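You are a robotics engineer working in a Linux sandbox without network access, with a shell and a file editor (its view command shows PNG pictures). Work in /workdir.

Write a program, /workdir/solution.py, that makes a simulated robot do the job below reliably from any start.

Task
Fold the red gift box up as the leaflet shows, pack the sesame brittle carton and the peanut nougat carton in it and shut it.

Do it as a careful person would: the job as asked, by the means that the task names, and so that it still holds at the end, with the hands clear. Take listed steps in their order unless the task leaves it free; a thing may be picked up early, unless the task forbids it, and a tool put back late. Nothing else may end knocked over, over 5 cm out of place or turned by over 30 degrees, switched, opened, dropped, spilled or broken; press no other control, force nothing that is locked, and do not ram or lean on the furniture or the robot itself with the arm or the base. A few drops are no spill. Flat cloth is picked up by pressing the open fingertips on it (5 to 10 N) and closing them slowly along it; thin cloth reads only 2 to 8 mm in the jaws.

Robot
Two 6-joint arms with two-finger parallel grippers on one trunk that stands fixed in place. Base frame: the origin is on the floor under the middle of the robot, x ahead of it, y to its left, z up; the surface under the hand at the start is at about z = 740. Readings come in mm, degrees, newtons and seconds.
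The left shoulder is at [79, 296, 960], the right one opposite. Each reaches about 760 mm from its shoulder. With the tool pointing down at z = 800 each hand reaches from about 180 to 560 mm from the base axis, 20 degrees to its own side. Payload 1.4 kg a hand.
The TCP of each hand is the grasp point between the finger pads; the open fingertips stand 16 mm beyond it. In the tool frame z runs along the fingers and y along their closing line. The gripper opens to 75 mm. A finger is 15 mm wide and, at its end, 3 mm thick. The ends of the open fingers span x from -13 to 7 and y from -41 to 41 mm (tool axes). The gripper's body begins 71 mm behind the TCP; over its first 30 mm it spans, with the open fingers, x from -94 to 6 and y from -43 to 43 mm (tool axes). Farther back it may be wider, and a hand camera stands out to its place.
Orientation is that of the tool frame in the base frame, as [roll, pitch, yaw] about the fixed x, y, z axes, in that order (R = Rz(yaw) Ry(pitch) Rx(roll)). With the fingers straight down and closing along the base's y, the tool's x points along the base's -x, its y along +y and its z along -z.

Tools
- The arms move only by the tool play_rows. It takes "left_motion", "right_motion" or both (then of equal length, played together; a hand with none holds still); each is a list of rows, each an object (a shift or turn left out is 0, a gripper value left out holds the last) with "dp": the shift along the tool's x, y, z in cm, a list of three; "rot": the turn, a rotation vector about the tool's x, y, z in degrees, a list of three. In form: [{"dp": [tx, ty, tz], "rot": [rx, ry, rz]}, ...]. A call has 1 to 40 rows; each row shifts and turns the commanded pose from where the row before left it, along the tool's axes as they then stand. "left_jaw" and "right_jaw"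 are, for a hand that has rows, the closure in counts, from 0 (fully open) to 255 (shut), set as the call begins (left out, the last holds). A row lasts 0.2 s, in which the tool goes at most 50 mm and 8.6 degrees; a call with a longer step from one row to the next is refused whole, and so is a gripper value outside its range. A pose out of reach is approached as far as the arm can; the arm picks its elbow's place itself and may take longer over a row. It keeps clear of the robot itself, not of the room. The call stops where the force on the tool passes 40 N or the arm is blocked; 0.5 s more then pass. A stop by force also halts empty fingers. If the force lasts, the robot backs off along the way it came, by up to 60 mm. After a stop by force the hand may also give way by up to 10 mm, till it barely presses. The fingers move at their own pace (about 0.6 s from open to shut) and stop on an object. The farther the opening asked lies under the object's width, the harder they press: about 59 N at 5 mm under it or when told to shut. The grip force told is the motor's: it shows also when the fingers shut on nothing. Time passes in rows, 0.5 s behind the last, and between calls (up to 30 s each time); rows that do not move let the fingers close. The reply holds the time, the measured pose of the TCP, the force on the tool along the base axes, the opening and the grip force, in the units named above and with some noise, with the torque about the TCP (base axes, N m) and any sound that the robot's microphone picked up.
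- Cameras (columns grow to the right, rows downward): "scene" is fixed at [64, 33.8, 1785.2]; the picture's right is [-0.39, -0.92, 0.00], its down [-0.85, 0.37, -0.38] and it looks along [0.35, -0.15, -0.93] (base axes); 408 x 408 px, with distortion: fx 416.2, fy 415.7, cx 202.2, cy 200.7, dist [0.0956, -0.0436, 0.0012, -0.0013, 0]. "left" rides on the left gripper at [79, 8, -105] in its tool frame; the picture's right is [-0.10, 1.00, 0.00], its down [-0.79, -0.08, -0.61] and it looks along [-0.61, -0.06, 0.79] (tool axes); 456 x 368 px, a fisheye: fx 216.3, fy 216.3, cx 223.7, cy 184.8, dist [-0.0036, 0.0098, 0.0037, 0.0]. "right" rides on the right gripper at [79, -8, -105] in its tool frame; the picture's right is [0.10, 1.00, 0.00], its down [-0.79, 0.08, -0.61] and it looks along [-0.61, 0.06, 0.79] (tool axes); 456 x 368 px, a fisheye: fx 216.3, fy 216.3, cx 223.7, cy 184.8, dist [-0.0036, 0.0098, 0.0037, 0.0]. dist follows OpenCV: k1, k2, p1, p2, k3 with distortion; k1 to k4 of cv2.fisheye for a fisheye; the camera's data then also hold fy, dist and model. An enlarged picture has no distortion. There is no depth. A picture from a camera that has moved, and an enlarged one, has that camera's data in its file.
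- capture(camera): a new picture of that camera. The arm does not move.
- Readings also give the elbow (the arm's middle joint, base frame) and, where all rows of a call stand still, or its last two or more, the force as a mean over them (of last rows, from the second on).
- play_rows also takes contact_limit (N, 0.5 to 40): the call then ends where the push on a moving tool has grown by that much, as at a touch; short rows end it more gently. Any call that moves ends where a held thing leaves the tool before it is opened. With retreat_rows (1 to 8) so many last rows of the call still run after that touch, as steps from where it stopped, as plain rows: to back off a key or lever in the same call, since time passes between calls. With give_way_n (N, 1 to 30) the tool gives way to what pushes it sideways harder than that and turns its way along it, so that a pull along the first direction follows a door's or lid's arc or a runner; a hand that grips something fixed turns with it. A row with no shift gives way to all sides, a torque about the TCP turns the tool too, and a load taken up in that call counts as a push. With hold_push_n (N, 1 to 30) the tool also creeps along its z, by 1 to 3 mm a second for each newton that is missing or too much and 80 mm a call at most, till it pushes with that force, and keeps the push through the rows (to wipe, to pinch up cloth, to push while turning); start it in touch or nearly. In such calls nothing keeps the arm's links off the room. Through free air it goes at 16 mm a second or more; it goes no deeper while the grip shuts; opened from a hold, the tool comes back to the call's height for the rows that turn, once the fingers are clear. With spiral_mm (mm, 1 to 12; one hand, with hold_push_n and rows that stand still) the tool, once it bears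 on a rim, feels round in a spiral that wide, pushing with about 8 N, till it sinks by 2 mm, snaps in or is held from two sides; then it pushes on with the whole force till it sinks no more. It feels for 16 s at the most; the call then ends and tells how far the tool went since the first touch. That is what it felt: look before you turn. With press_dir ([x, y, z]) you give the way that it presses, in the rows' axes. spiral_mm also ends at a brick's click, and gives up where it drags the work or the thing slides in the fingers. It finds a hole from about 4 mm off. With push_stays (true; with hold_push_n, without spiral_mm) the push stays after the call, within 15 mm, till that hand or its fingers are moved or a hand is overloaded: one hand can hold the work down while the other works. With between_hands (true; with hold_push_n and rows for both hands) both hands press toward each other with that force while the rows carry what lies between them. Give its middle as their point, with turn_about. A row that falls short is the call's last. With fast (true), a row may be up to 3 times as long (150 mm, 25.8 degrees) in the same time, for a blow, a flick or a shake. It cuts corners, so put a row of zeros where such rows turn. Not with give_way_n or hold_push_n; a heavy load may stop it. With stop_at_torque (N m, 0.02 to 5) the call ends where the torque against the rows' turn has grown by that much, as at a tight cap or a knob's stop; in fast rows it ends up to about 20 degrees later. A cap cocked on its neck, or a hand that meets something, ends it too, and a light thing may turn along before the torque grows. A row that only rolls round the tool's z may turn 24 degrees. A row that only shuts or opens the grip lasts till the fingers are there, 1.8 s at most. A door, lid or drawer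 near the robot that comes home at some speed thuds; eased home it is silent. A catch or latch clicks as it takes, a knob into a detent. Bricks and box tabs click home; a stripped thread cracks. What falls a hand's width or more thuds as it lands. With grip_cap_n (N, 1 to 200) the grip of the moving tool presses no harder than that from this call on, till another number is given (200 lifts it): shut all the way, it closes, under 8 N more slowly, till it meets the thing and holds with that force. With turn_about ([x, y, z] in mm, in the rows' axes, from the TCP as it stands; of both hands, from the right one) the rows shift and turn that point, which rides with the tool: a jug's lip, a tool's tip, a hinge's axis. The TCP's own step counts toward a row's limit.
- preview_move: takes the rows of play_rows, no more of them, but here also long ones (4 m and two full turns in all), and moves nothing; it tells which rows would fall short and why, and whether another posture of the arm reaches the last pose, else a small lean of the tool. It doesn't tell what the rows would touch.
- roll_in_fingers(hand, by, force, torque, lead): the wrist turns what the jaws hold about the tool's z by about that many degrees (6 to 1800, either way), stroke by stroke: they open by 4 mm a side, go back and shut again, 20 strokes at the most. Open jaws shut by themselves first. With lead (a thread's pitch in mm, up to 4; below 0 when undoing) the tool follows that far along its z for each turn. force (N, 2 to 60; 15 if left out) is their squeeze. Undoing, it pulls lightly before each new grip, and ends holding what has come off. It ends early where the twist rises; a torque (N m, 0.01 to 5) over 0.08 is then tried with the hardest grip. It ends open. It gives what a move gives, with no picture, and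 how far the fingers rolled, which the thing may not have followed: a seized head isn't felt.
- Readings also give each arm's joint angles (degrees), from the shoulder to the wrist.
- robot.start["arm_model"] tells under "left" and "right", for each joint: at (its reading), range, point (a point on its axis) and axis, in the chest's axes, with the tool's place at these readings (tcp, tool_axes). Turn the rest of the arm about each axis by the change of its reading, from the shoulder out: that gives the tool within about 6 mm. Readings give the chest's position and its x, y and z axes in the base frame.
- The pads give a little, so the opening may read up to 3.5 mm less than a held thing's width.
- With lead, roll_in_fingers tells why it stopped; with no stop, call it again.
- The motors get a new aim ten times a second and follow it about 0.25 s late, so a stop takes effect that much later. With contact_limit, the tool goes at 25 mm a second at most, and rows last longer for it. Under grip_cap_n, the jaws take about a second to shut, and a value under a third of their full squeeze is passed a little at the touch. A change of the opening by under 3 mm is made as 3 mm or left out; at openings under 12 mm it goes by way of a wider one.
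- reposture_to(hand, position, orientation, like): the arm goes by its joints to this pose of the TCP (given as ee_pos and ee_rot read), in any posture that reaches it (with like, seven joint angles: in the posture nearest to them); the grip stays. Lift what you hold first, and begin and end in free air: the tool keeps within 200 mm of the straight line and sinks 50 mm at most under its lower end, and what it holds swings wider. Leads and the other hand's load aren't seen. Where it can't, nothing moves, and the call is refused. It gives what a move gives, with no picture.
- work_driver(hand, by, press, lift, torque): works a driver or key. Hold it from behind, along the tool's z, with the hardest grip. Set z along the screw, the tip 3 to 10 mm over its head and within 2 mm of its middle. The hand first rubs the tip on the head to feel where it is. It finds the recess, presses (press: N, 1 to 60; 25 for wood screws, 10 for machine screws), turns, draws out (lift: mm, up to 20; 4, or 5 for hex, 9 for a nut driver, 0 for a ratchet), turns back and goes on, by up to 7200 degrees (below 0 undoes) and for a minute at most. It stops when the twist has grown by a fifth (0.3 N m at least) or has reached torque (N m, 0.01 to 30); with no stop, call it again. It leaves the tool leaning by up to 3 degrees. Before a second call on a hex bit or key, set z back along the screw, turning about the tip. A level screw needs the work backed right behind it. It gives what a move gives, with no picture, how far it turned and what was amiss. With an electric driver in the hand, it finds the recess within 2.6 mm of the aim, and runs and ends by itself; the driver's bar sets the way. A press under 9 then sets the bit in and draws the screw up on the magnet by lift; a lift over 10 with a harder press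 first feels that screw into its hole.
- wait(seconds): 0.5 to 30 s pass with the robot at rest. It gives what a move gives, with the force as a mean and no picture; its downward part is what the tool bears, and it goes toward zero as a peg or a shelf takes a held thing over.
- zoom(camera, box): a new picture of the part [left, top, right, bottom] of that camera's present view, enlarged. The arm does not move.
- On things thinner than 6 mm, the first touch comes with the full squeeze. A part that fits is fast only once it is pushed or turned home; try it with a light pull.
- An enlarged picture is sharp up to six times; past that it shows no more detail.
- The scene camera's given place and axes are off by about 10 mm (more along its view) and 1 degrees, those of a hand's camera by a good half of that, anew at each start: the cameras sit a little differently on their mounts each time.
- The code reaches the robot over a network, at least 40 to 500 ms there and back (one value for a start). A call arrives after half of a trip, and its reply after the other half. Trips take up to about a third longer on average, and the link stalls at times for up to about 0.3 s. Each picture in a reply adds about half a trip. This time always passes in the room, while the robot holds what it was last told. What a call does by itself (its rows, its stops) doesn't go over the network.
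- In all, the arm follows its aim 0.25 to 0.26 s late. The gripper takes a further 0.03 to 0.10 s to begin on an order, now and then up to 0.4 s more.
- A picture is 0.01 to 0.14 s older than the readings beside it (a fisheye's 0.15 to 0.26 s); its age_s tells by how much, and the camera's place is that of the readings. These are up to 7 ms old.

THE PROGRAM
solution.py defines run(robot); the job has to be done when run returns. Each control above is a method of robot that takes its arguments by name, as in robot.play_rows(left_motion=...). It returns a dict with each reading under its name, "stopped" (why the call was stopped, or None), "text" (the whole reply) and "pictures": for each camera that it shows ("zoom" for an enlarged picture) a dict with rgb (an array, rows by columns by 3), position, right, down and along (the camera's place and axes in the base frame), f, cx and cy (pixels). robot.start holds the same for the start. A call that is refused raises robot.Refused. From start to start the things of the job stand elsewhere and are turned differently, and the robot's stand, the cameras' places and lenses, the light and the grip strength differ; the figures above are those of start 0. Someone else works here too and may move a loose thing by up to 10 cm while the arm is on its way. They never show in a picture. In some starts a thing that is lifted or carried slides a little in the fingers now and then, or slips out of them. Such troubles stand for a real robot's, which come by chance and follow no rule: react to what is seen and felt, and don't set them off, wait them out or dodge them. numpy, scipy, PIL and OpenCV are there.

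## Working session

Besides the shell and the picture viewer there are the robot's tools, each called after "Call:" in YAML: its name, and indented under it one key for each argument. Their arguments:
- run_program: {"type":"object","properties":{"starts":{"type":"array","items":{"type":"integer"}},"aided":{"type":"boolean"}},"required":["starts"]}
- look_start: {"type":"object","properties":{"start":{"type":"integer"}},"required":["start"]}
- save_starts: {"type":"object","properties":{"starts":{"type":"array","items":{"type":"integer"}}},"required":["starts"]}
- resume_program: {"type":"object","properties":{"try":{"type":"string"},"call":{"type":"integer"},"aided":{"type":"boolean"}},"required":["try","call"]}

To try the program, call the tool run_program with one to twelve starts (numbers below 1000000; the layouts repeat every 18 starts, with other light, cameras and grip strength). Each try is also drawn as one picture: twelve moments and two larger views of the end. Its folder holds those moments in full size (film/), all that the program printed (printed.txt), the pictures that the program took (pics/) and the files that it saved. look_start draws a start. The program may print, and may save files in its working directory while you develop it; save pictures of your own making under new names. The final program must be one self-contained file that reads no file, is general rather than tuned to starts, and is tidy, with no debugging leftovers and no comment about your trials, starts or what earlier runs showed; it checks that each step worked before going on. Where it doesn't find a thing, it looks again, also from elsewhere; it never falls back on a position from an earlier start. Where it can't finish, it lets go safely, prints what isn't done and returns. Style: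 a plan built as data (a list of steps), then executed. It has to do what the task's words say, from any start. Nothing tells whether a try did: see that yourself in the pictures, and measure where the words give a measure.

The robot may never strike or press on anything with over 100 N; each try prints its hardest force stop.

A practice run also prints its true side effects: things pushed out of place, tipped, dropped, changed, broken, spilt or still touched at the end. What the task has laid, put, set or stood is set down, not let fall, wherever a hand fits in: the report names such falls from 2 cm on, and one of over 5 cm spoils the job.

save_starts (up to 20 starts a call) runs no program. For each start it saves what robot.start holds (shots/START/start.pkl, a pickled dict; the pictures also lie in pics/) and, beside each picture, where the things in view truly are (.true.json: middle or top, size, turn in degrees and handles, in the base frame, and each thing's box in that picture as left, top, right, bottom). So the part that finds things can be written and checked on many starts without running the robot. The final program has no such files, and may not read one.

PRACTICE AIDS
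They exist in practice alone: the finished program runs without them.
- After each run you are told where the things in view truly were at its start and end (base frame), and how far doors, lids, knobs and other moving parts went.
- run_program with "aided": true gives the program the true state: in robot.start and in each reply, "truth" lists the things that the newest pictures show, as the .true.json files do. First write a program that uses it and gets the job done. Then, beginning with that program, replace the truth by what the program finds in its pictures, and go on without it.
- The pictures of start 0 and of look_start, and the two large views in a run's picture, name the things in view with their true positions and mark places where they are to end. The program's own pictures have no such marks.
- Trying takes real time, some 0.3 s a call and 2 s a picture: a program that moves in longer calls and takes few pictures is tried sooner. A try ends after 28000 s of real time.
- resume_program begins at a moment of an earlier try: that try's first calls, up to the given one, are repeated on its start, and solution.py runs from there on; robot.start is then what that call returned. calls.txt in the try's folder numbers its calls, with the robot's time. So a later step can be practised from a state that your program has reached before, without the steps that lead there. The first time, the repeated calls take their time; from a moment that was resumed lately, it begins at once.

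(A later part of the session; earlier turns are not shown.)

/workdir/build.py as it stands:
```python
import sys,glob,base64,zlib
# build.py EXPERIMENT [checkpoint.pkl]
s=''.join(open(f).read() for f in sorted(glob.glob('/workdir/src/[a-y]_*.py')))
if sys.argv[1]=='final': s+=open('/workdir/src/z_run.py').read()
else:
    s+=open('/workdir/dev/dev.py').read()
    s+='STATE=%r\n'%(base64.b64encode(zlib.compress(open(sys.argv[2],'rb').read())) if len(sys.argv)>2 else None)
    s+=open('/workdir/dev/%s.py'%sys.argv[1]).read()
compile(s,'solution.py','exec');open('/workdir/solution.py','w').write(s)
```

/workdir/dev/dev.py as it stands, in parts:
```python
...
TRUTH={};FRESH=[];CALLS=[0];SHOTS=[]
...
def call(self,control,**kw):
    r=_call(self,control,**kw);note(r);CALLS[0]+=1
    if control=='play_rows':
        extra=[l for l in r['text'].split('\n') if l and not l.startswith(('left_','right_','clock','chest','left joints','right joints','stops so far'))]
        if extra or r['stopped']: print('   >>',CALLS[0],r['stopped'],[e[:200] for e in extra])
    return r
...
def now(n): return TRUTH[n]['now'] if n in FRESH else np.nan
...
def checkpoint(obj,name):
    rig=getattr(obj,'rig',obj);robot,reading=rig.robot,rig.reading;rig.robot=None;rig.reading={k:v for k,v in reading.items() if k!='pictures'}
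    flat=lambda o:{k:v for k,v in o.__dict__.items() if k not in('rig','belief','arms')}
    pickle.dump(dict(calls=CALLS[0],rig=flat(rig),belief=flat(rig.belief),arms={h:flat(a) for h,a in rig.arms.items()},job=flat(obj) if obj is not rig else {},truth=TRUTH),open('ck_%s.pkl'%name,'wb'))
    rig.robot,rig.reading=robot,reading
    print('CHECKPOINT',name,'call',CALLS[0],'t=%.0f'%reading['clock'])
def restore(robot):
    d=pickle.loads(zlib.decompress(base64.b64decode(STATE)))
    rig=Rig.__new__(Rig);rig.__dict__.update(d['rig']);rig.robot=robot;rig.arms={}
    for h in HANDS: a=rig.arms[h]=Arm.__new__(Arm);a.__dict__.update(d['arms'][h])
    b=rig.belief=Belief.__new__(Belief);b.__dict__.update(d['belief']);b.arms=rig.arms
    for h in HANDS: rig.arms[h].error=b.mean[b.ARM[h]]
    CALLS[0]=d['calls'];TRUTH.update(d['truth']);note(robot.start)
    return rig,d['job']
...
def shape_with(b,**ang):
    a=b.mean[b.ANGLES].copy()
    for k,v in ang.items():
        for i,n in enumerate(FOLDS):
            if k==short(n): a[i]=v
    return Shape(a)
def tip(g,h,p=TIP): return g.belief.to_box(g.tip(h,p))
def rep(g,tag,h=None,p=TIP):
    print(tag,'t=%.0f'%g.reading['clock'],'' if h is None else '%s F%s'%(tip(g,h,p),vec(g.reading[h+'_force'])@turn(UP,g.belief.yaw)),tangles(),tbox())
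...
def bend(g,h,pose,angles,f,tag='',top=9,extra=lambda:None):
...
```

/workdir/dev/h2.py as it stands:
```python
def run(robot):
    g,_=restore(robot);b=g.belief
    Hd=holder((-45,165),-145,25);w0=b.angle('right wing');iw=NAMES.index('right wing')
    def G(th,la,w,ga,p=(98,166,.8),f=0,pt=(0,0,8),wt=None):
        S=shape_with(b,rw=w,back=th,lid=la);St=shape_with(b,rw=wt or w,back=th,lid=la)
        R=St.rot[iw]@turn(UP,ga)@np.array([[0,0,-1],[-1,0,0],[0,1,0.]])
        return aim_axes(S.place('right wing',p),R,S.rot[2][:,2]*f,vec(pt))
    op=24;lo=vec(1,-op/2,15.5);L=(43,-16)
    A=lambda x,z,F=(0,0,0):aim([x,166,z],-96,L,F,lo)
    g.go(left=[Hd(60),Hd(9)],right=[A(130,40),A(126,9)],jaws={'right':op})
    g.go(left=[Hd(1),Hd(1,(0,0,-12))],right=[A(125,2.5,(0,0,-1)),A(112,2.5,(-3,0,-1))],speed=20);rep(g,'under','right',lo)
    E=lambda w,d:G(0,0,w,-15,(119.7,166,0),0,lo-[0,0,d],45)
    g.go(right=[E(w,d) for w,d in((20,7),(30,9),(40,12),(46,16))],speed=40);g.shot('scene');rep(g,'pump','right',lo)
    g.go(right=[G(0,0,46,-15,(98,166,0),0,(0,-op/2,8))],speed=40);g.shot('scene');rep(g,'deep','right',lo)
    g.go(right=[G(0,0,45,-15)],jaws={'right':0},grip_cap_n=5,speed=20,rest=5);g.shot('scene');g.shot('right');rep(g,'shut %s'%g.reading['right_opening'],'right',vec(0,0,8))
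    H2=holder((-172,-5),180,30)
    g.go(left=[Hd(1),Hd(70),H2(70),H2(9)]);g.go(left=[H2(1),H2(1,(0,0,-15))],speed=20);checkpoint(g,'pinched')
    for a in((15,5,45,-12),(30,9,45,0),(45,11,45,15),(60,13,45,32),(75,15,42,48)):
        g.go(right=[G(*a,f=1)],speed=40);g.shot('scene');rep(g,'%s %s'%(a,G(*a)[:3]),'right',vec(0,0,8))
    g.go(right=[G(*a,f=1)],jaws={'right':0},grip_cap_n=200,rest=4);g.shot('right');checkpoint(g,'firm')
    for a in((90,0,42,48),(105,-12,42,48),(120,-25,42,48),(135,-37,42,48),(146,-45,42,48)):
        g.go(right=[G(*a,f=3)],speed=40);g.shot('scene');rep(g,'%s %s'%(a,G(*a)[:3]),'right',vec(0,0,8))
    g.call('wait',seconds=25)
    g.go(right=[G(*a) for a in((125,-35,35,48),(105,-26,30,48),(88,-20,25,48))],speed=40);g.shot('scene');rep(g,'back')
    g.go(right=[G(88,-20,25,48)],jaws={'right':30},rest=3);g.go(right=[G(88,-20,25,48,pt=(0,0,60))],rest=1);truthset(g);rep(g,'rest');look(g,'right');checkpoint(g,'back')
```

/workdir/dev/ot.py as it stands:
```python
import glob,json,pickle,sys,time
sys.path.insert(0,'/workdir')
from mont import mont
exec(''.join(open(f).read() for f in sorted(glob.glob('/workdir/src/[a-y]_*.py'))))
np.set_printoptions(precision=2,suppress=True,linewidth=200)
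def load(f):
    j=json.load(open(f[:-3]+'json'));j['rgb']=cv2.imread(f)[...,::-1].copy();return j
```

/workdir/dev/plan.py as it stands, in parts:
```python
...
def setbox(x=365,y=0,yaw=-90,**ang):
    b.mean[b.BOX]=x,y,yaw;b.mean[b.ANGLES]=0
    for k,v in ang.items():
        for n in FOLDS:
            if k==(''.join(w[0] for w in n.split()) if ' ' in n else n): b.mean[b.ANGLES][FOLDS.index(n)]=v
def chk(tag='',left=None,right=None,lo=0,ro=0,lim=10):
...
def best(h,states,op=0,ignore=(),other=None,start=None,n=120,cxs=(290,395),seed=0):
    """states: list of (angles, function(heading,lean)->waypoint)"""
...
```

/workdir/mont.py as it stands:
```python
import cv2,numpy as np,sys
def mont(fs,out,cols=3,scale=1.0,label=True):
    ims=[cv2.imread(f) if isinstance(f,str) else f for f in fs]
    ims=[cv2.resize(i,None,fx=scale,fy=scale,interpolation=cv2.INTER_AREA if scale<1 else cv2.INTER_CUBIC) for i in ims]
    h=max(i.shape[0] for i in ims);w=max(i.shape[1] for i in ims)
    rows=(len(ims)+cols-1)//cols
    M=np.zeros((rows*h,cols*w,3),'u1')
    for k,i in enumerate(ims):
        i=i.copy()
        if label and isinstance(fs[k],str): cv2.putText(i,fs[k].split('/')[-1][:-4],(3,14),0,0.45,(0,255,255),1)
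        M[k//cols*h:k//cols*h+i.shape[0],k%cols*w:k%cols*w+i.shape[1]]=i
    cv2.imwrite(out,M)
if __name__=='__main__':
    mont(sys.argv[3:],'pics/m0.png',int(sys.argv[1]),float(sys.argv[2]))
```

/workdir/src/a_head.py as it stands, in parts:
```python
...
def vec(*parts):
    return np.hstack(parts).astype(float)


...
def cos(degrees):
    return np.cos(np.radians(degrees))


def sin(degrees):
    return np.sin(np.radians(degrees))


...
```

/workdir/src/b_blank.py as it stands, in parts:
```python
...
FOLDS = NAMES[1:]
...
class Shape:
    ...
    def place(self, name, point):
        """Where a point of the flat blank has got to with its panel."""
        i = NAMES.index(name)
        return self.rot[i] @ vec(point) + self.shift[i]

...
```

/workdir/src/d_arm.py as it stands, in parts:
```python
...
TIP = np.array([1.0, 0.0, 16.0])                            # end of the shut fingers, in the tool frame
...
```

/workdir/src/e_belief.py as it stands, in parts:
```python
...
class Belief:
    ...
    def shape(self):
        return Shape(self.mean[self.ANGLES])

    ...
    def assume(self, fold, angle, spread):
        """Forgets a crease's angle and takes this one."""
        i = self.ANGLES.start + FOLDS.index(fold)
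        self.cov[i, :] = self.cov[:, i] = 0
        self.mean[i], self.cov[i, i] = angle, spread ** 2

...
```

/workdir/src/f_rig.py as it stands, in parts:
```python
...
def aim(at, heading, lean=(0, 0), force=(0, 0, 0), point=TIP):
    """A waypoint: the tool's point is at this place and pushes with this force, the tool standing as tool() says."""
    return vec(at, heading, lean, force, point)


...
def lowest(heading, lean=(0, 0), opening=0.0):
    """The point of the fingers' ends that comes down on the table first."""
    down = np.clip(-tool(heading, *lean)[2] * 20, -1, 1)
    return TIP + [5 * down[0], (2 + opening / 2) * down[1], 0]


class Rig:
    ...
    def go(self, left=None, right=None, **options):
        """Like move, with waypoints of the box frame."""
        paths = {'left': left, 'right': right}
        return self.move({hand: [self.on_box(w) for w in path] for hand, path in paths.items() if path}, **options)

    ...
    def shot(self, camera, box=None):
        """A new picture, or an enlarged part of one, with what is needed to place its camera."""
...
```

Call:
resume_program:
  try: "036_start14"
  call: 79
  aided: true

```text
start 14: the program ran to its end; ended at 180 s after 29 calls; force stops 0; side effects: gift box left inner is still touched; picture: runs/037_start14/film.png
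truly, at the start (base frame, mm): red gift box middle [423.0, 9.0, 741.0], turned -83.0 degrees; sesame brittle carton middle [407.0, 272.0, 749.0], turned 161.0 degrees; red gift box inside top [427.0, 9.0, 742.0], turned -83.0 degrees; peanut nougat carton middle [515.0, 231.0, 749.0], turned -90.0 degrees; price ticket middle [436.0, -440.0, 768.0], turned -90.0 degrees; ticket rest middle [435.0, -440.0, 749.0], turned -90.0 degrees; catch cup middle [385.0, -549.0, 757.0], turned -82.0 degrees; wheel housing middle [515.0, -540.0, 783.0], turned -96.0 degrees; red gift box left inner wall middle [403.0, 177.0, 741.0], turned to 0.0 degrees (shut 90.0, open 0.0); red gift box left wall top middle [406.0, 147.0, 741.0], turned to 0.0 degrees (shut 90.0, open 0.0); red gift box left front ear middle [331.0, 98.0, 741.0], turned to -0.0 degrees (shut 90.0, open 0.0); red gift box left outer wall middle [410.0, 116.0, 741.0], turned to -0.0 degrees (shut 90.0, open 0.0); green lead middle [422.0, 440.0, 742.0]; dispenser stand middle [483.0, -680.0, 790.0], turned -90.0 degrees; red gift box left back ear middle [491.0, 117.0, 741.0], turned to 0.0 degrees (shut 90.0, open 0.0); red gift box front wall middle [342.0, -1.0, 741.0], turned to 0.0 degrees (shut 90.0, open 0.0)
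truly, at the end (base frame, mm): red gift box middle [397.0, 0.0, 741.0], turned -88.0 degrees; sesame brittle carton middle [407.0, 272.0, 749.0], turned 161.0 degrees; red gift box inside top [401.0, 0.0, 742.0], turned -88.0 degrees; peanut nougat carton middle [515.0, 231.0, 749.0], turned -90.0 degrees; red gift box left inner wall middle [390.0, 169.0, 741.0], turned to 0.7 degrees (shut 90.0, open 0.0); red gift box left wall top middle [392.0, 139.0, 741.0], turned to -0.6 degrees (shut 90.0, open 0.0); red gift box left outer wall middle [393.0, 107.0, 741.0], turned to -0.0 degrees (shut 90.0, open 0.0); red gift box left back ear middle [453.0, 101.0, 768.0], turned to -13.1 degrees (shut 90.0, open 0.0); red gift box left front ear middle [316.0, 96.0, 756.0], turned to 1.3 degrees (shut 90.0, open 0.0); red gift box right lid wing middle [475.0, -87.0, 850.0], turned to 23.8 degrees (shut 90.0, open 0.0); red gift box left lid wing middle [475.0, 94.0, 846.0], turned to 0.8 degrees (shut 90.0, open 0.0); red gift box right inner wall middle [403.0, -170.0, 741.0], turned to -0.0 degrees (shut 90.0, open 0.0); red gift box right wall top middle [402.0, -139.0, 741.0], turned to 0.1 degrees (shut 90.0, open 0.0); red gift box right front ear middle [323.0, -102.0, 755.0], turned to 0.0 degrees (shut 90.0, open 0.0); red gift box right back ear middle [461.0, -97.0, 768.0], turned to -13.1 degrees (shut 90.0, open 0.0); red gift box right outer wall middle [401.0, -108.0, 741.0], turned to 0.0 degrees (shut 90.0, open 0.0)
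truly, parts that move: red gift box left inner wall turns from 90 (shut) to 0 (open) degrees: 0 at the start, 0 to 1.3 on the way, 0.7 at the end; red gift box left wall top turns from 90 (shut) to 0 (open) degrees: 0 at the start, -0.9 to 0.8 on the way, -0.6 at the end; red gift box left front ear turns from 90 (shut) to 0 (open) degrees: -0 at the start, -0 to 2.1 on the way, 1.3 at the end; red gift box left outer wall turns from 90 (shut) to 0 (open) degrees: -0 at the start, -0.1 to 4 on the way, -0 at the end; red gift box left back ear turns from 90 (shut) to 0 (open) degrees: 0 at the start, -28 to 1.6 on the way, -13.1 at the end; red gift box front wall turns from 90 (shut) to 0 (open) degrees: 0 at the start, 0 to 0 on the way, 0 at the end; red gift box right lid wing turns from 90 (shut) to 0 (open) degrees: 8.2 at the start, 8.2 to 44.2 on the way, 23.8 at the end; red gift box left lid wing turns from 90 (shut) to 0 (open) degrees: 0.4 at the start, -13.7 to 0.8 on the way, 0.8 at the end
    85 f=3.5 lag=3.3 [ 2.1 -3.4 -6.9] [1.8 3.9 2. ]
 t=134  back=77.6 lid=8.8 lo=2.1 lfe=1.4 lbe=-1.2 rw=42.6 ([395.0, 0.0, 746.0], -88.0, 3)
    97 f=3.9 lag=7.0 [ 2.5 -5.6 -8.8] [1.7 5.4 2.6]
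    97 f=4.7 lag=5.4 [ 2.6 -4.2 -7.7] [1.7 4.  4.2]
    97 f=5.4 lag=3.4 [ 2.  -2.3 -7.1] [4.1 0.6 3.9]
 t=138  back=90.1 lid=-1.1 lo=2.2 lfe=1.4 lbe=-1.8 rw=43.5 ([395.0, 0.0, 745.0], -88.0, 3)
    109 f=5.8 lag=5.4 [ 1.8 -3.1 -7.3] [3.5 5.  5.7]
    109 f=6.4 lag=4.2 [ 1.4 -2.  -6.7] [4.2 2.7 6. ]
 t=140  lid=-11.7 lo=2.2 lfe=1.4 lbe=-2.4 lw=-13.3 rw=44.0 ([395.0, 0.0, 744.0], -88.0, 2)
    121 f=6.9 lag=1.4 [ 0.2  1.7 -5.7] [5.2 1.  8.1]
 t=142  lid=-29.5 lo=1.9 lfe=1.4 lbe=-1.9 lw=0.8 rw=44.1 ([395.0, 0.0, 743.0], -88.0, 2)
    132 f=7.1 lag=-8.9 [-0.6  9.2  2.8] [3.1 2.1 6.3]
 t=143  lid=-51.2 lo=2.1 lfe=1.4 lbe=-7.1 lw=0.8 ro=-2.2 rbe=-6.3 rw=43.7 ([395.0, 0.0, 744.0], -88.0, 2)
    143 f=6.1 lag=-7.0 [-2.9  6.   4.1] [ 6.  -2.6  9.8]
 t=145  lid=-50.2 lfe=1.4 lbe=-13.3 lw=0.8 rbe=-13.2 rw=44.1 ([395.0, 0.0, 741.0], -88.0, 0)
 t=174  back=91.6 lid=-19.5 lfe=1.3 lbe=-13.1 rbe=-13.1 rw=25.7 ([397.0, 0.0, 742.0], -88.0, 1)
rest t=179  lfe=1.3 lbe=-13.1 lw=0.8 rbe=-13.1 rw=23.8 ([397.0, 0.0, 741.0], -88.0, 0)
CHECKPOINT back call 108 t=179
```

```bash
cd /workdir; python3 mont.py 4 1 $(ls runs/037*/pics/*.png | tail -12)
```

```text
(no output)
```

View /workdir/pics/m0.png

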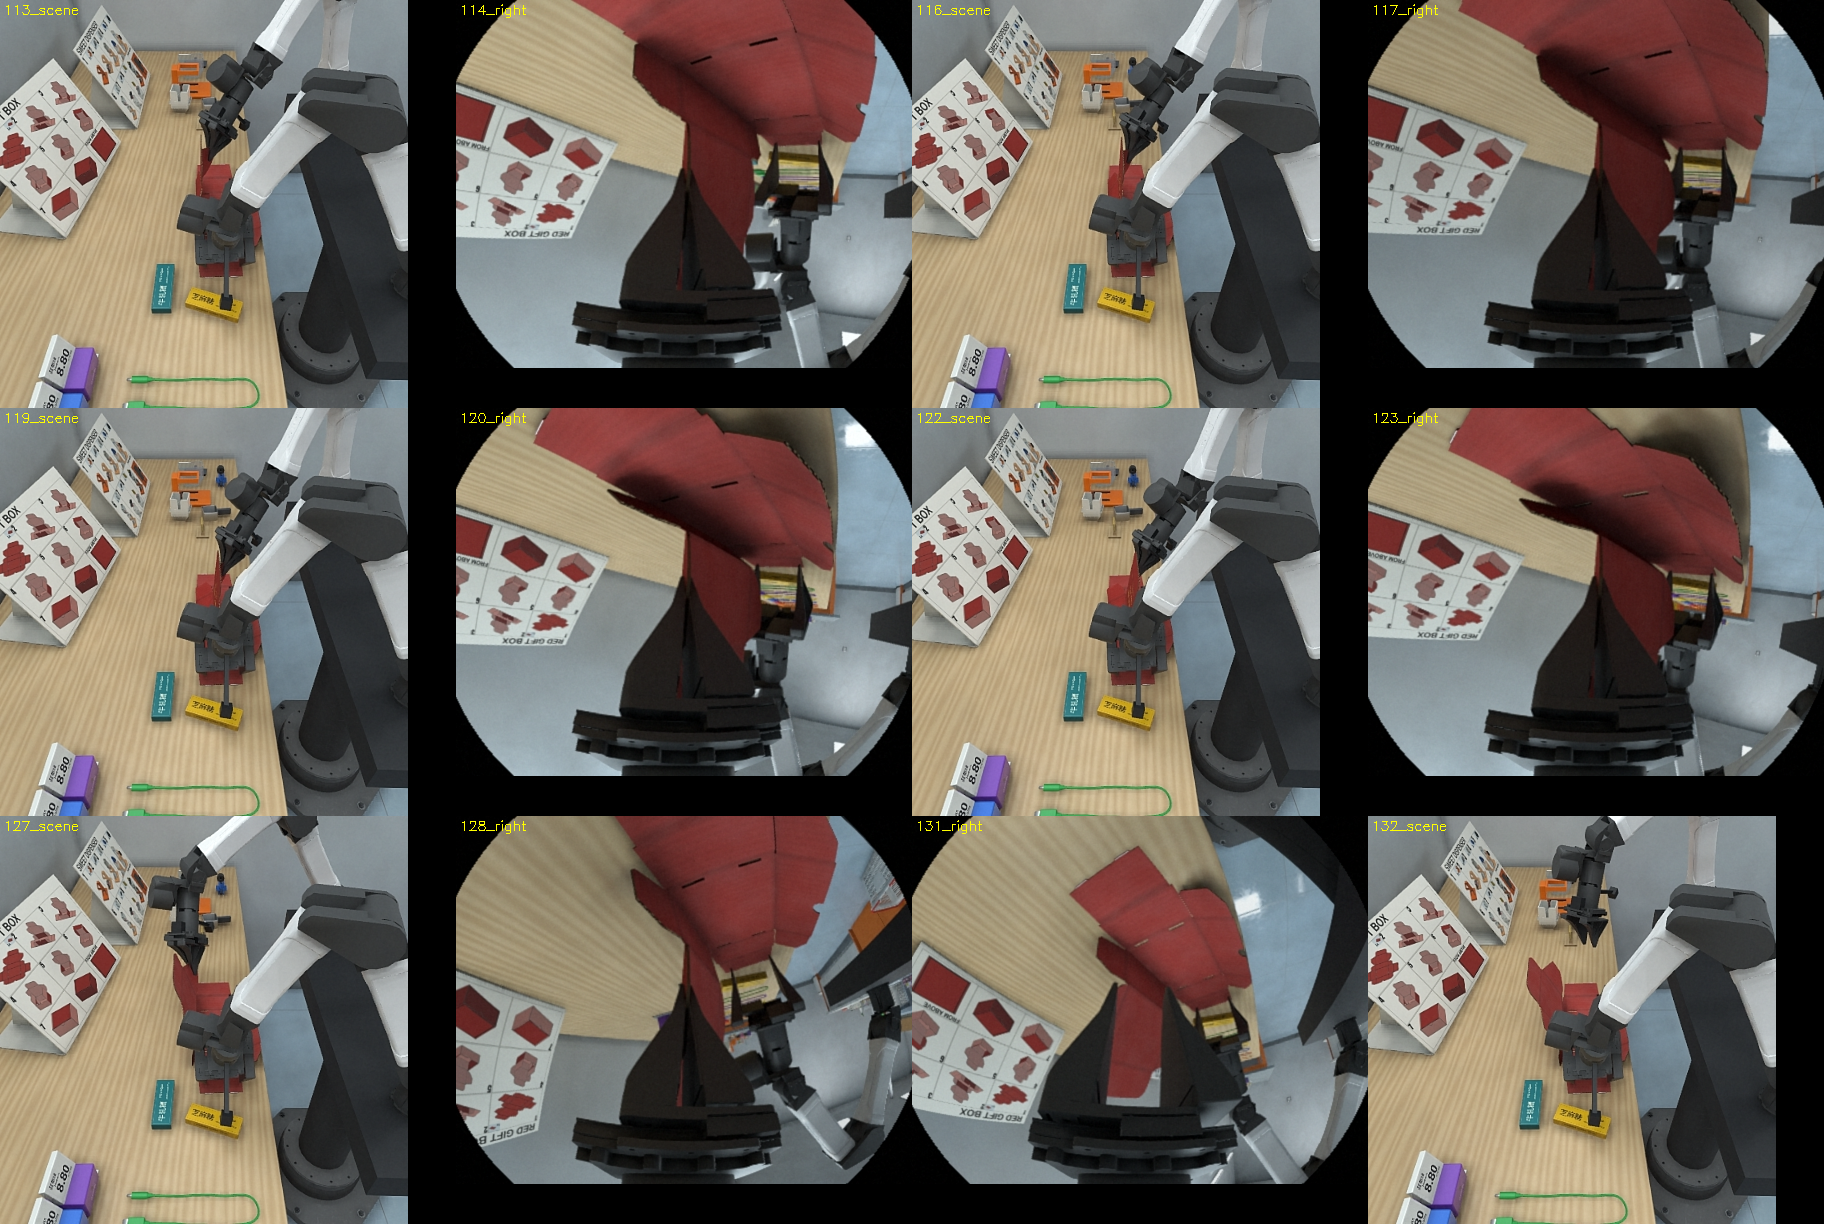

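```bash
cd /workdir; cat > /tmp/p2.py <<'EOF'
exec(open('/workdir/dev/plan.py').read())
def holder(at,heading,lean):
    lean=lean*vec(cos(heading),sin(heading));return aim(vec(at,1),heading,lean,(0,0,-15),lowest(heading,lean))
H=(holder((-178,-5),180,32),75)
base=dict(back=88,lid=-15,rw=24,front=87)
for phi,st in((-13,(-80,35,0)),(45,(-70,35,-10)),(90,(-40,30,-20)),(130,(0,25,-25)),(165,(20,20,-30))):
    print('back ear',phi)
    f=lambda hd,ln:aim(b.shape.place('right back ear',(112,53.5+22,-5)),hd,ln)
    best('right',[(dict(base,rbe=phi),f)],ignore=('right back ear',),other=H,start=[st],n=70,cxs=(290,390))
EOF
time python3 /tmp/p2.py
```

```text
back ear -13
   right [-106.   56.  -31.] 16.2 (0, ('finger', 'right back ear'), 390)
back ear 45
   right [-74.  55.  19.] 21.6 (0, ('finger', 'right back ear'), 290)
back ear 90
   right [37. 58. -3.] 17.0 (0, ('room', ''), 290)
back ear 130
   right [ 31.  28. -17.] 17.0 (0, ('finger', 'right back ear'), 290)
back ear 165
   right [ -3.  17. -31.] 17.4 (0, ('tip', 'back'), 290)
real	0m5.417s
user	0m5.505s
sys	0m0.059s
```

```bash
cd /workdir; cat >> dev/dev.py <<'EOF'
def mir(w,s):
    if s>0: return w
    w=w.copy();w[[0,4,6,10]]*=-1;w[3]=180-w[3];return w
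HN={1:'right',-1:'left'}
def sgo(g,s,main=None,other=None,jaw=None,ojaw=None,**k):
    P={HN[s]:main and [mir(w,s) for w in main],HN[-s]:other and [mir(w,s) for w in other]}
    J={h:v for h,v in((HN[s],jaw),(HN[-s],ojaw)) if v is not None}
    return g.go(**P,jaws=J,**k)
def stip(g,s,p=TIP): return tip(g,HN[s],p*[1,s,1])*[s,1,1]
def sbend(g,s,pose,angles,f,**k): return bend(g,HN[s],lambda a:mir(pose(a),s),angles,f,**k)
HOME=aim([190,-50,130],-30,(15,-10))
def see(g,s,tag=''):
    g.shot(HN[s]);A={n:now(n) for n in FRESH};g.shot('scene');FRESH.extend(A);b=g.belief
    for n in FOLDS:
        if n in FRESH: b.assume(n,TRUTH[n]['now'],1.5)
    rep(g,tag)
def ears(g,s,deep=165,op=12):
    b=g.belief;side=HN[s];keys=[-15,45,90,130,165]
    def B(phi,f=0,r=36):
        o=[np.interp(phi,keys,v) for v in([-85,-65,-20,10,10],[45,45,42,28,18],[-10,-8,-12,-22,-31])]
        return aim(shape_with(b,back=88,rbe=phi).place('right back ear',(76+r,53.5+20,-4)),o[0],o[1:],[-f*sin(phi),-f*cos(phi),0])
    w=B(-35);u=w.copy();u[:3]+=[40,0,40]
    sgo(g,s,[aim([190,40,90],-70,(35,-10)),u,w],jaw=0)
    sgo(g,s,[B(p,np.interp(p,[0,90],[.3,1.2])) for p in(-15,10,35,60,85,110)],speed=50);see(g,s,'ear 110 %s'%stip(g,s))
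    sbend(g,s,B,(130,150,deep),1.4,top=3,extra=lambda:see(g,s))
    w=B(80);u=w.copy();u[:3]+=[40,0,50]
    sgo(g,s,[B(140),B(110),w,u,HOME],speed=70,rest=1);see(g,s,'rest')
    pt=vec(1,-22,16)
    F=lambda phi,f=0:aim(vec(76+36*cos(phi),-53.5+36*sin(phi),33),0,(15,-8),[-f*sin(phi),f*cos(phi),0],pt)
    w=F(-35);u=w.copy();u[2]=85
    sgo(g,s,[u,w],jaw=44)
    sgo(g,s,[F(p,np.interp(p,[0,90],[.3,1.2])) for p in(-15,10,35,60,85,110,128)]+[aim([50,-53.5,33],0,(15,-4),(-.7,0,0))],speed=50);see(g,s,'front ear %s'%stip(g,s))
    w=aim([50,-53.5,33],0,(15,-4))
    sgo(g,s,[w],jaw=op,rest=5,grip_cap_n=10);see(g,s,'squeezed %s'%g.reading[side+'_opening'])
    sgo(g,s,[w],jaw=44,rest=3);w=F(80);u=w.copy();u[2]=85
    sgo(g,s,[F(110),w,u,HOME],speed=70,rest=1);see(g,s,'rest')
EOF
cat > dev/h4.py <<'EOF'
def run(robot):
    g,_=restore(robot);b=g.belief;b.assume('back',88,3);b.assume('lid',-20,3)
    F=lambda th,f=0:aim(shape_with(b,front=th).place('front',(30,-99.5,-2)),0,(10,-25),[0,f*sin(th),f*cos(th)])
    g.go(right=[aim([60,-130,100],0,(10,-25)),aim([30,-125,10],0,(10,-25))],jaws={'right':0})
    g.go(right=[aim([30,-108,12],0,(10,-25))]+[F(t,np.interp(t,[30,100],[1,3])) for t in(35,50,65,80,95,110)],speed=50)
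    bend(g,'right',F,(125,138,148),3.2,extra=lambda:see(g,1))
    g.call('wait',seconds=25)
    g.go(right=[F(t) for t in(120,100,75)]+[aim([40,-80,110],0,(10,-25)),HOME],speed=80,rest=1);see(g,1,'rest');checkpoint(g,'walls')
    ears(g,1);checkpoint(g,'ears1')
EOF
python3 build.py h4 runs/037*/ck_back.pkl
```

```text
(no output)
```

Call:
resume_program:
  try: "037_start14"
  call: 108
  aided: true

```text
start 14: the program crashed; ended at 188 s after 4 calls; force stops 0; side effects: gift box front is still touched; gift box left inner is still touched; picture: runs/038_start14/film.png
truly, at the start (base frame, mm): red gift box middle [423.0, 9.0, 741.0], turned -83.0 degrees; sesame brittle carton middle [407.0, 272.0, 749.0], turned 161.0 degrees; red gift box inside top [427.0, 9.0, 742.0], turned -83.0 degrees; peanut nougat carton middle [515.0, 231.0, 749.0], turned -90.0 degrees; price ticket middle [436.0, -440.0, 768.0], turned -90.0 degrees; ticket rest middle [435.0, -440.0, 749.0], turned -90.0 degrees; catch cup middle [385.0, -549.0, 757.0], turned -82.0 degrees; wheel housing middle [515.0, -540.0, 783.0], turned -96.0 degrees; red gift box left inner wall middle [403.0, 177.0, 741.0], turned to 0.0 degrees (shut 90.0, open 0.0); red gift box left wall top middle [406.0, 147.0, 741.0], turned to 0.0 degrees (shut 90.0, open 0.0); red gift box left front ear middle [331.0, 98.0, 741.0], turned to -0.0 degrees (shut 90.0, open 0.0); red gift box left outer wall middle [410.0, 116.0, 741.0], turned to -0.0 degrees (shut 90.0, open 0.0); green lead middle [422.0, 440.0, 742.0]; dispenser stand middle [483.0, -680.0, 790.0], turned -90.0 degrees; red gift box left back ear middle [491.0, 117.0, 741.0], turned to 0.0 degrees (shut 90.0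, open 0.0); red gift box front wall middle [342.0, -1.0, 741.0], turned to 0.0 degrees (shut 90.0, open 0.0)
truly, at the end (base frame, mm): red gift box middle [397.0, 0.0, 741.0], turned -88.0 degrees; sesame brittle carton middle [407.0, 272.0, 749.0], turned 161.0 degrees; red gift box inside top [401.0, 0.0, 742.0], turned -88.0 degrees; peanut nougat carton middle [515.0, 231.0, 749.0], turned -90.0 degrees; red gift box left inner wall middle [390.0, 169.0, 741.0], turned to 0.7 degrees (shut 90.0, open 0.0); red gift box left wall top middle [392.0, 139.0, 741.0], turned to -0.7 degrees (shut 90.0, open 0.0); red gift box front wall middle [361.0, -1.0, 764.0], turned to 127.7 degrees (shut 90.0, open 0.0); red gift box right front ear middle [364.0, -101.0, 763.0], turned to 0.0 degrees (shut 90.0, open 0.0); red gift box left outer wall middle [393.0, 107.0, 741.0], turned to -0.0 degrees (shut 90.0, open 0.0); red gift box left front ear middle [357.0, 98.0, 762.0], turned to 0.8 degrees (shut 90.0, open 0.0); red gift box right outer wall middle [401.0, -108.0, 741.0], turned to 0.0 degrees (shut 90.0, open 0.0); red gift box back wall middle [452.0, 2.0, 770.0], turned to 86.7 degrees (shut 90.0, open 0.0); red gift box left back ear middle [453.0, 101.0, 768.0], turned to -13.1 degrees (shut 90.0, open 0.0); red gift box right back ear middle [461.0, -97.0, 768.0], turned to -13.1 degrees (shut 90.0, open 0.0); red gift box right wall top middle [402.0, -139.0, 741.0], turned to 0.1 degrees (shut 90.0, open 0.0); red gift box lid middle [479.0, 3.0, 845.0], turned to -25.1 degrees (shut 90.0, open 0.0)
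truly, parts that move: red gift box left inner wall turns from 90 (shut) to 0 (open) degrees: 0 at the start, 0 to 0.9 on the way, 0.7 at the end; red gift box left wall top turns from 90 (shut) to 0 (open) degrees: 0 at the start, -0.9 to 0.6 on the way, -0.7 at the end; red gift box left front ear turns from 90 (shut) to 0 (open) degrees: -0 at the start, -0 to 1.6 on the way, 0.8 at the end; red gift box left outer wall turns from 90 (shut) to 0 (open) degrees: -0 at the start, -0 to 3.3 on the way, -0 at the end; red gift box left back ear turns from 90 (shut) to 0 (open) degrees: 0 at the start, -28 to 0 on the way, -13.1 at the end; red gift box front wall turns from 90 (shut) to 0 (open) degrees: 0 at the start, 0 to 127.7 on the way, 127.7 at the end; red gift box right lid wing turns from 90 (shut) to 0 (open) degrees: 41.9 at the start, 23.7 to 44.2 on the way, 23.8 at the end; red gift box right back ear turns from 90 (shut) to 0 (open) degrees: 0.1 at the start, -28 to 0.1 on the way, -13.1 at the end
    125 f=3.2 lag=-3.4 [-1.6 -1.2  4.6] [ 1.8 -4.   0.1]
Traceback (most recent call last):
  File "solution.py", line 904, in run
    bend(g,'right',F,(125,138,148),3.2,extra=lambda:see(g,1))
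    ~~~~^^^^^^^^^^^^^^^^^^^^^^^^^^^^^^^^^^^^^^^^^^^^^^^^^^^^^
  File "solution.py", line 855, in bend
    extra()
    ~~~~~^^
  File "solution.py", line 904, in <lambda>
    bend(g,'right',F,(125,138,148),3.2,extra=lambda:see(g,1))
                                                    ~~~^^^^^
  File "solution.py", line 874, in see
    g.shot(HN[s]);A={n:now(n) for n in FRESH};g.shot('scene');FRESH.extend(A);b=g.belief
                       ~~~^^^
  File "solution.py", line 694, in now
    def now(n): return TRUTH[n]['now'] if n in FRESH else np.nan
                       ~~~~~~~~^^^^^^^
KeyError: 'now'
```

```bash
cd /workdir; sed -i "s/g.shot(HN\[s\]);A={n:now(n) for n in FRESH};/g.shot(HN[s]);A=list(FRESH);/" dev/dev.py; python3 build.py h4 runs/037*/ck_back.pkl
```

```text
(no output)
```

Call:
resume_program:
  try: "037_start14"
  call: 108
  aided: true

```text
start 14: the program ran to its end; ended at 258 s after 42 calls; force stops 0; side effects: gift box left inner is still touched; picture: runs/039_start14/film.png
truly, at the start (base frame, mm): red gift box middle [423.0, 9.0, 741.0], turned -83.0 degrees; sesame brittle carton middle [407.0, 272.0, 749.0], turned 161.0 degrees; red gift box inside top [427.0, 9.0, 742.0], turned -83.0 degrees; peanut nougat carton middle [515.0, 231.0, 749.0], turned -90.0 degrees; price ticket middle [436.0, -440.0, 768.0], turned -90.0 degrees; ticket rest middle [435.0, -440.0, 749.0], turned -90.0 degrees; catch cup middle [385.0, -549.0, 757.0], turned -82.0 degrees; wheel housing middle [515.0, -540.0, 783.0], turned -96.0 degrees; red gift box left inner wall middle [403.0, 177.0, 741.0], turned to 0.0 degrees (shut 90.0, open 0.0); red gift box left wall top middle [406.0, 147.0, 741.0], turned to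 0.0 degrees (shut 90.0, open 0.0); red gift box left front ear middle [331.0, 98.0, 741.0], turned to -0.0 degrees (shut 90.0, open 0.0); red gift box left outer wall middle [410.0, 116.0, 741.0], turned to -0.0 degrees (shut 90.0, open 0.0); green lead middle [422.0, 440.0, 742.0]; dispenser stand middle [483.0, -680.0, 790.0], turned -90.0 degrees; red gift box left back ear middle [491.0, 117.0, 741.0], turned to 0.0 degrees (shut 90.0, open 0.0); red gift box front wall middle [342.0, -1.0, 741.0], turned to 0.0 degrees (shut 90.0, open 0.0)
truly, at the end (base frame, mm): red gift box middle [408.0, 0.0, 742.0], turned -85.0 degrees; sesame brittle carton middle [407.0, 272.0, 749.0], turned 161.0 degrees; red gift box inside top [412.0, 1.0, 743.0], turned -85.0 degrees; peanut nougat carton middle [515.0, 231.0, 749.0], turned -90.0 degrees; red gift box left inner wall middle [392.0, 169.0, 741.0], turned to -0.2 degrees (shut 90.0, open 0.0); red gift box left wall top middle [395.0, 139.0, 741.0], turned to 1.5 degrees (shut 90.0, open 0.0); red gift box left outer wall middle [398.0, 107.0, 742.0], turned to -1.7 degrees (shut 90.0, open 0.0); red gift box left front ear middle [344.0, 94.0, 770.0], turned to 0.0 degrees (shut 90.0, open 0.0); red gift box left back ear middle [459.0, 104.0, 769.0], turned to -13.0 degrees (shut 90.0, open 0.0); red gift box right front ear middle [363.0, -104.0, 769.0], turned to 1.5 degrees (shut 90.0, open 0.0); red gift box left lid wing middle [498.0, 97.0, 837.0], turned to -32.5 degrees (shut 90.0, open 0.0); red gift box right inner wall middle [424.0, -168.0, 742.0], turned to 0.9 degrees (shut 90.0, open 0.0); red gift box right wall top middle [421.0, -138.0, 741.0], turned to 0.9 degrees (shut 90.0, open 0.0);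 red gift box right outer wall middle [418.0, -107.0, 741.0], turned to -0.1 degrees (shut 90.0, open 0.0); red gift box front wall middle [353.0, -5.0, 770.0], turned to 86.8 degrees (shut 90.0, open 0.0); red gift box back wall middle [464.0, 6.0, 771.0], turned to 84.7 degrees (shut 90.0, open 0.0)
truly, parts that move: red gift box left inner wall turns from 90 (shut) to 0 (open) degrees: 0 at the start, -1 to 0.7 on the way, -0.2 at the end; red gift box left wall top turns from 90 (shut) to 0 (open) degrees: 0 at the start, -0.7 to 21.2 on the way, 1.5 at the end; red gift box left front ear turns from 90 (shut) to 0 (open) degrees: -0 at the start, -9.2 to 1.3 on the way, 0 at the end; red gift box left outer wall turns from 90 (shut) to 0 (open) degrees: -0 at the start, -1.7 to 2.3 on the way, -1.7 at the end; red gift box left back ear turns from 90 (shut) to 0 (open) degrees: 0 at the start, -13.1 to 0 on the way, -13 at the end; red gift box front wall turns from 90 (shut) to 0 (open) degrees: 0 at the start, 0 to 145.5 on the way, 86.8 at the end; red gift box right lid wing turns from 90 (shut) to 0 (open) degrees: 23.8 at the start, 23.7 to 156.5 on the way, 84.9 at the end; red gift box left lid wing turns from 90 (shut) to 0 (open) degrees: 0.8 at the start, -64 to 0.8 on the way, -32.5 at the end
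    125 f=3.2 lag=-3.3 [-1.7 -1.1  4.5] [ 3.  -5.3  0.3]
 t=188  front=127.7 back=86.6 lid=-25.1 lfe=0.8 lbe=-13.1 rbe=-13.1 ([397.0, 0.0, 741.0], -88.0, 0)
    138 f=2.8 lag=-2.4 [-1.7  1.   4.5] [ 3.4 -5.6  2.9]
 t=189  front=139.5 back=86.6 lid=-25.1 lfe=-1.4 lbe=-13.1 rfe=-1.5 rbe=-13.1 ([397.0, 0.0, 741.0], -88.0, 0)
    148 f=2.5 lag=2.1 [-1.3  4.3  0.4] [ 1.9 -4.6  3.9]
 t=190  front=143.4 back=86.6 lid=-25.1 lfe=-5.4 lbe=-13.1 rfe=-5.4 rbe=-13.1 ([397.0, 0.0, 741.0], -88.0, 0)
rest t=222  front=86.8 lfe=-0.8 lbe=-13.0 rfe=-0.8 rw=23.7 ([398.0, 0.0, 741.0], -88.0, 0)
CHECKPOINT walls call 123 t=222
ear 110 [91.8 40.9 35.5] t=230  back=110.0 lo=2.2 lt=3.4 lbe=-13.0 lw=-33.7 ro=-15.0 rt=1.1 ri=1.2 rfe=-0.8 rbe=38.9 rw=116.4 ([398.0, 1.0, 752.0], -87.0, 6)
    130 f=1.4 lag=-20.4 [-14.1 -62.1 -52.1] [17.8 -0.2 14.5]
 t=232  back=132.6 lo=2.3 lt=16.6 lbe=-13.0 lw=-57.9 ro=-11.2 ri=0.8 rbe=13.8 rw=134.8 ([400.0, 8.0, 784.0], -87.0, 19)
    150 f=0.4 lag=-37.2 [-23.4 -67.4 -68.8] [21.2 -6.2 19. ]
 t=234  back=132.7 lo=2.3 lt=21.0 lbe=-13.0 lw=-62.1 ro=-7.9 ri=0.8 rfe=-0.8 rbe=9.4 rw=146.1 ([407.0, 11.0, 791.0], -85.0, 23)
    165 f=0.0 lag=-50.7 [-34.6 -72.  -76. ] [21.7 -1.8 19.4]
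 t=235  lo=2.3 lt=21.2 li=-1.0 lbe=-13.0 lw=-63.8 ro=-8.0 ri=0.8 rfe=-0.8 rbe=7.2 rw=156.5 ([421.0, 14.0, 791.0], -80.0, 22)
rest t=241  front=86.5 lo=-1.2 lt=1.5 lbe=-13.0 lw=-32.5 ro=-1.6 rt=1.3 ri=1.2 rw=84.9 ([406.0, 0.0, 742.0], -85.0, 0)
front ear [ 51.2 -58.9  29.5] t=249  front=102.0 back=85.4 lbe=-13.0 rt=1.2 ri=1.2 rfe=1.4 rbe=16.5 ([407.0, 0.0, 741.0], -85.0, 0)
squeezed 19.1 t=251  front=86.9 back=85.4 lbe=-13.0 rt=1.2 ri=1.2 rfe=1.4 rbe=16.5 ([407.0, 0.0, 741.0], -85.0, 0)
rest t=258  front=86.8 back=84.7 lo=-1.7 lt=1.5 lbe=-13.0 lw=-32.5 rt=0.9 ri=0.9 rfe=1.5 ([408.0, 0.0, 742.0], -85.0, 0)
CHECKPOINT ears1 call 150 t=258
```

```bash
cd /workdir; python3 mont.py 4 1 $(ls runs/039*/pics/*.png | tail -18 | sed -n '1,6p;11,14p;17,18p'); cat > /tmp/p3.py <<'EOF'
exec(open('/workdir/dev/plan.py').read())
keys=[-15,45,90,130,165]
for phi in(-35,-15,10,35,60,85,110,130,150,165):
    setbox(395,back=87,lid=-22,rw=24,front=87,rbe=max(phi,-13))
    o=[np.interp(phi,keys,v) for v in([-85,-65,-20,10,10],[45,45,42,28,18],[-10,-8,-12,-22,-31])]
    w=aim(b.shape.place('right back ear',(76+36,53.5+20,-4)),o[0],o[1:])
    chk('%d %s'%(phi,w[:6]),right=w,lim=20)
EOF
python3 /tmp/p3.py
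```

```text
-35 [110.  67.  20. -85.  45. -10.] | r room 45(J5) tip/right_back_ear=-0 finger/right_back_ear=9 plate/right_wing=19
-15 [110.  67.  20. -85.  45. -10.] | r room 45(J5) tip/right_back_ear=-0 finger/right_back_ear=9 plate/right_wing=19
10 [112.  53.  21. -77.  45.  -9.] | r room 45(J5) tip/right_back_ear=-1 finger/right_back_ear=5 plate/right_wing=17
35 [108.  38.  22. -68.  45.  -8.] | r room 46(J5) tip/right_back_ear=-1 finger/right_back_ear=6 finger/right_wing=18 plate/right_wing=5
60 [ 98.  26.  22. -50.  44.  -9.] | r room 49(J5) tip/right_back_ear=1 finger/right_back_ear=11 finger/right_wing=6 plate/right_wing=-0
85 [ 84.  19.  23. -25.  42. -12.] | r room 53(J5) tip/right_back_ear=-0 finger/right_back_ear=8 finger/right_wing=13 plate/right_wing=-1
110 [ 68.  19.  23.  -5.  35. -17.] | r room 49(J3) tip/right_back_ear=-0 finger/right_back_ear=7 plate/right_wing=16
130 [ 57.  24.  22.  10.  28. -22.] | r room 49(J3) tip/right_back_ear=-0 finger/right_back_ear=10 plate/front=16 plate/right_front_ear=17
150 [ 47.  32.  22.  10.  22. -27.] | r room 52(J3) tip/back=18 tip/right_back_ear=1 finger/right_back_ear=13 plate/front=16 plate/right_front_ear=17
165 [ 42.  41.  22.  10.  18. -31.] | r room 54(J3) tip/back=10 tip/right_back_ear=2 finger/right_back_ear=14 plate/front=15
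```

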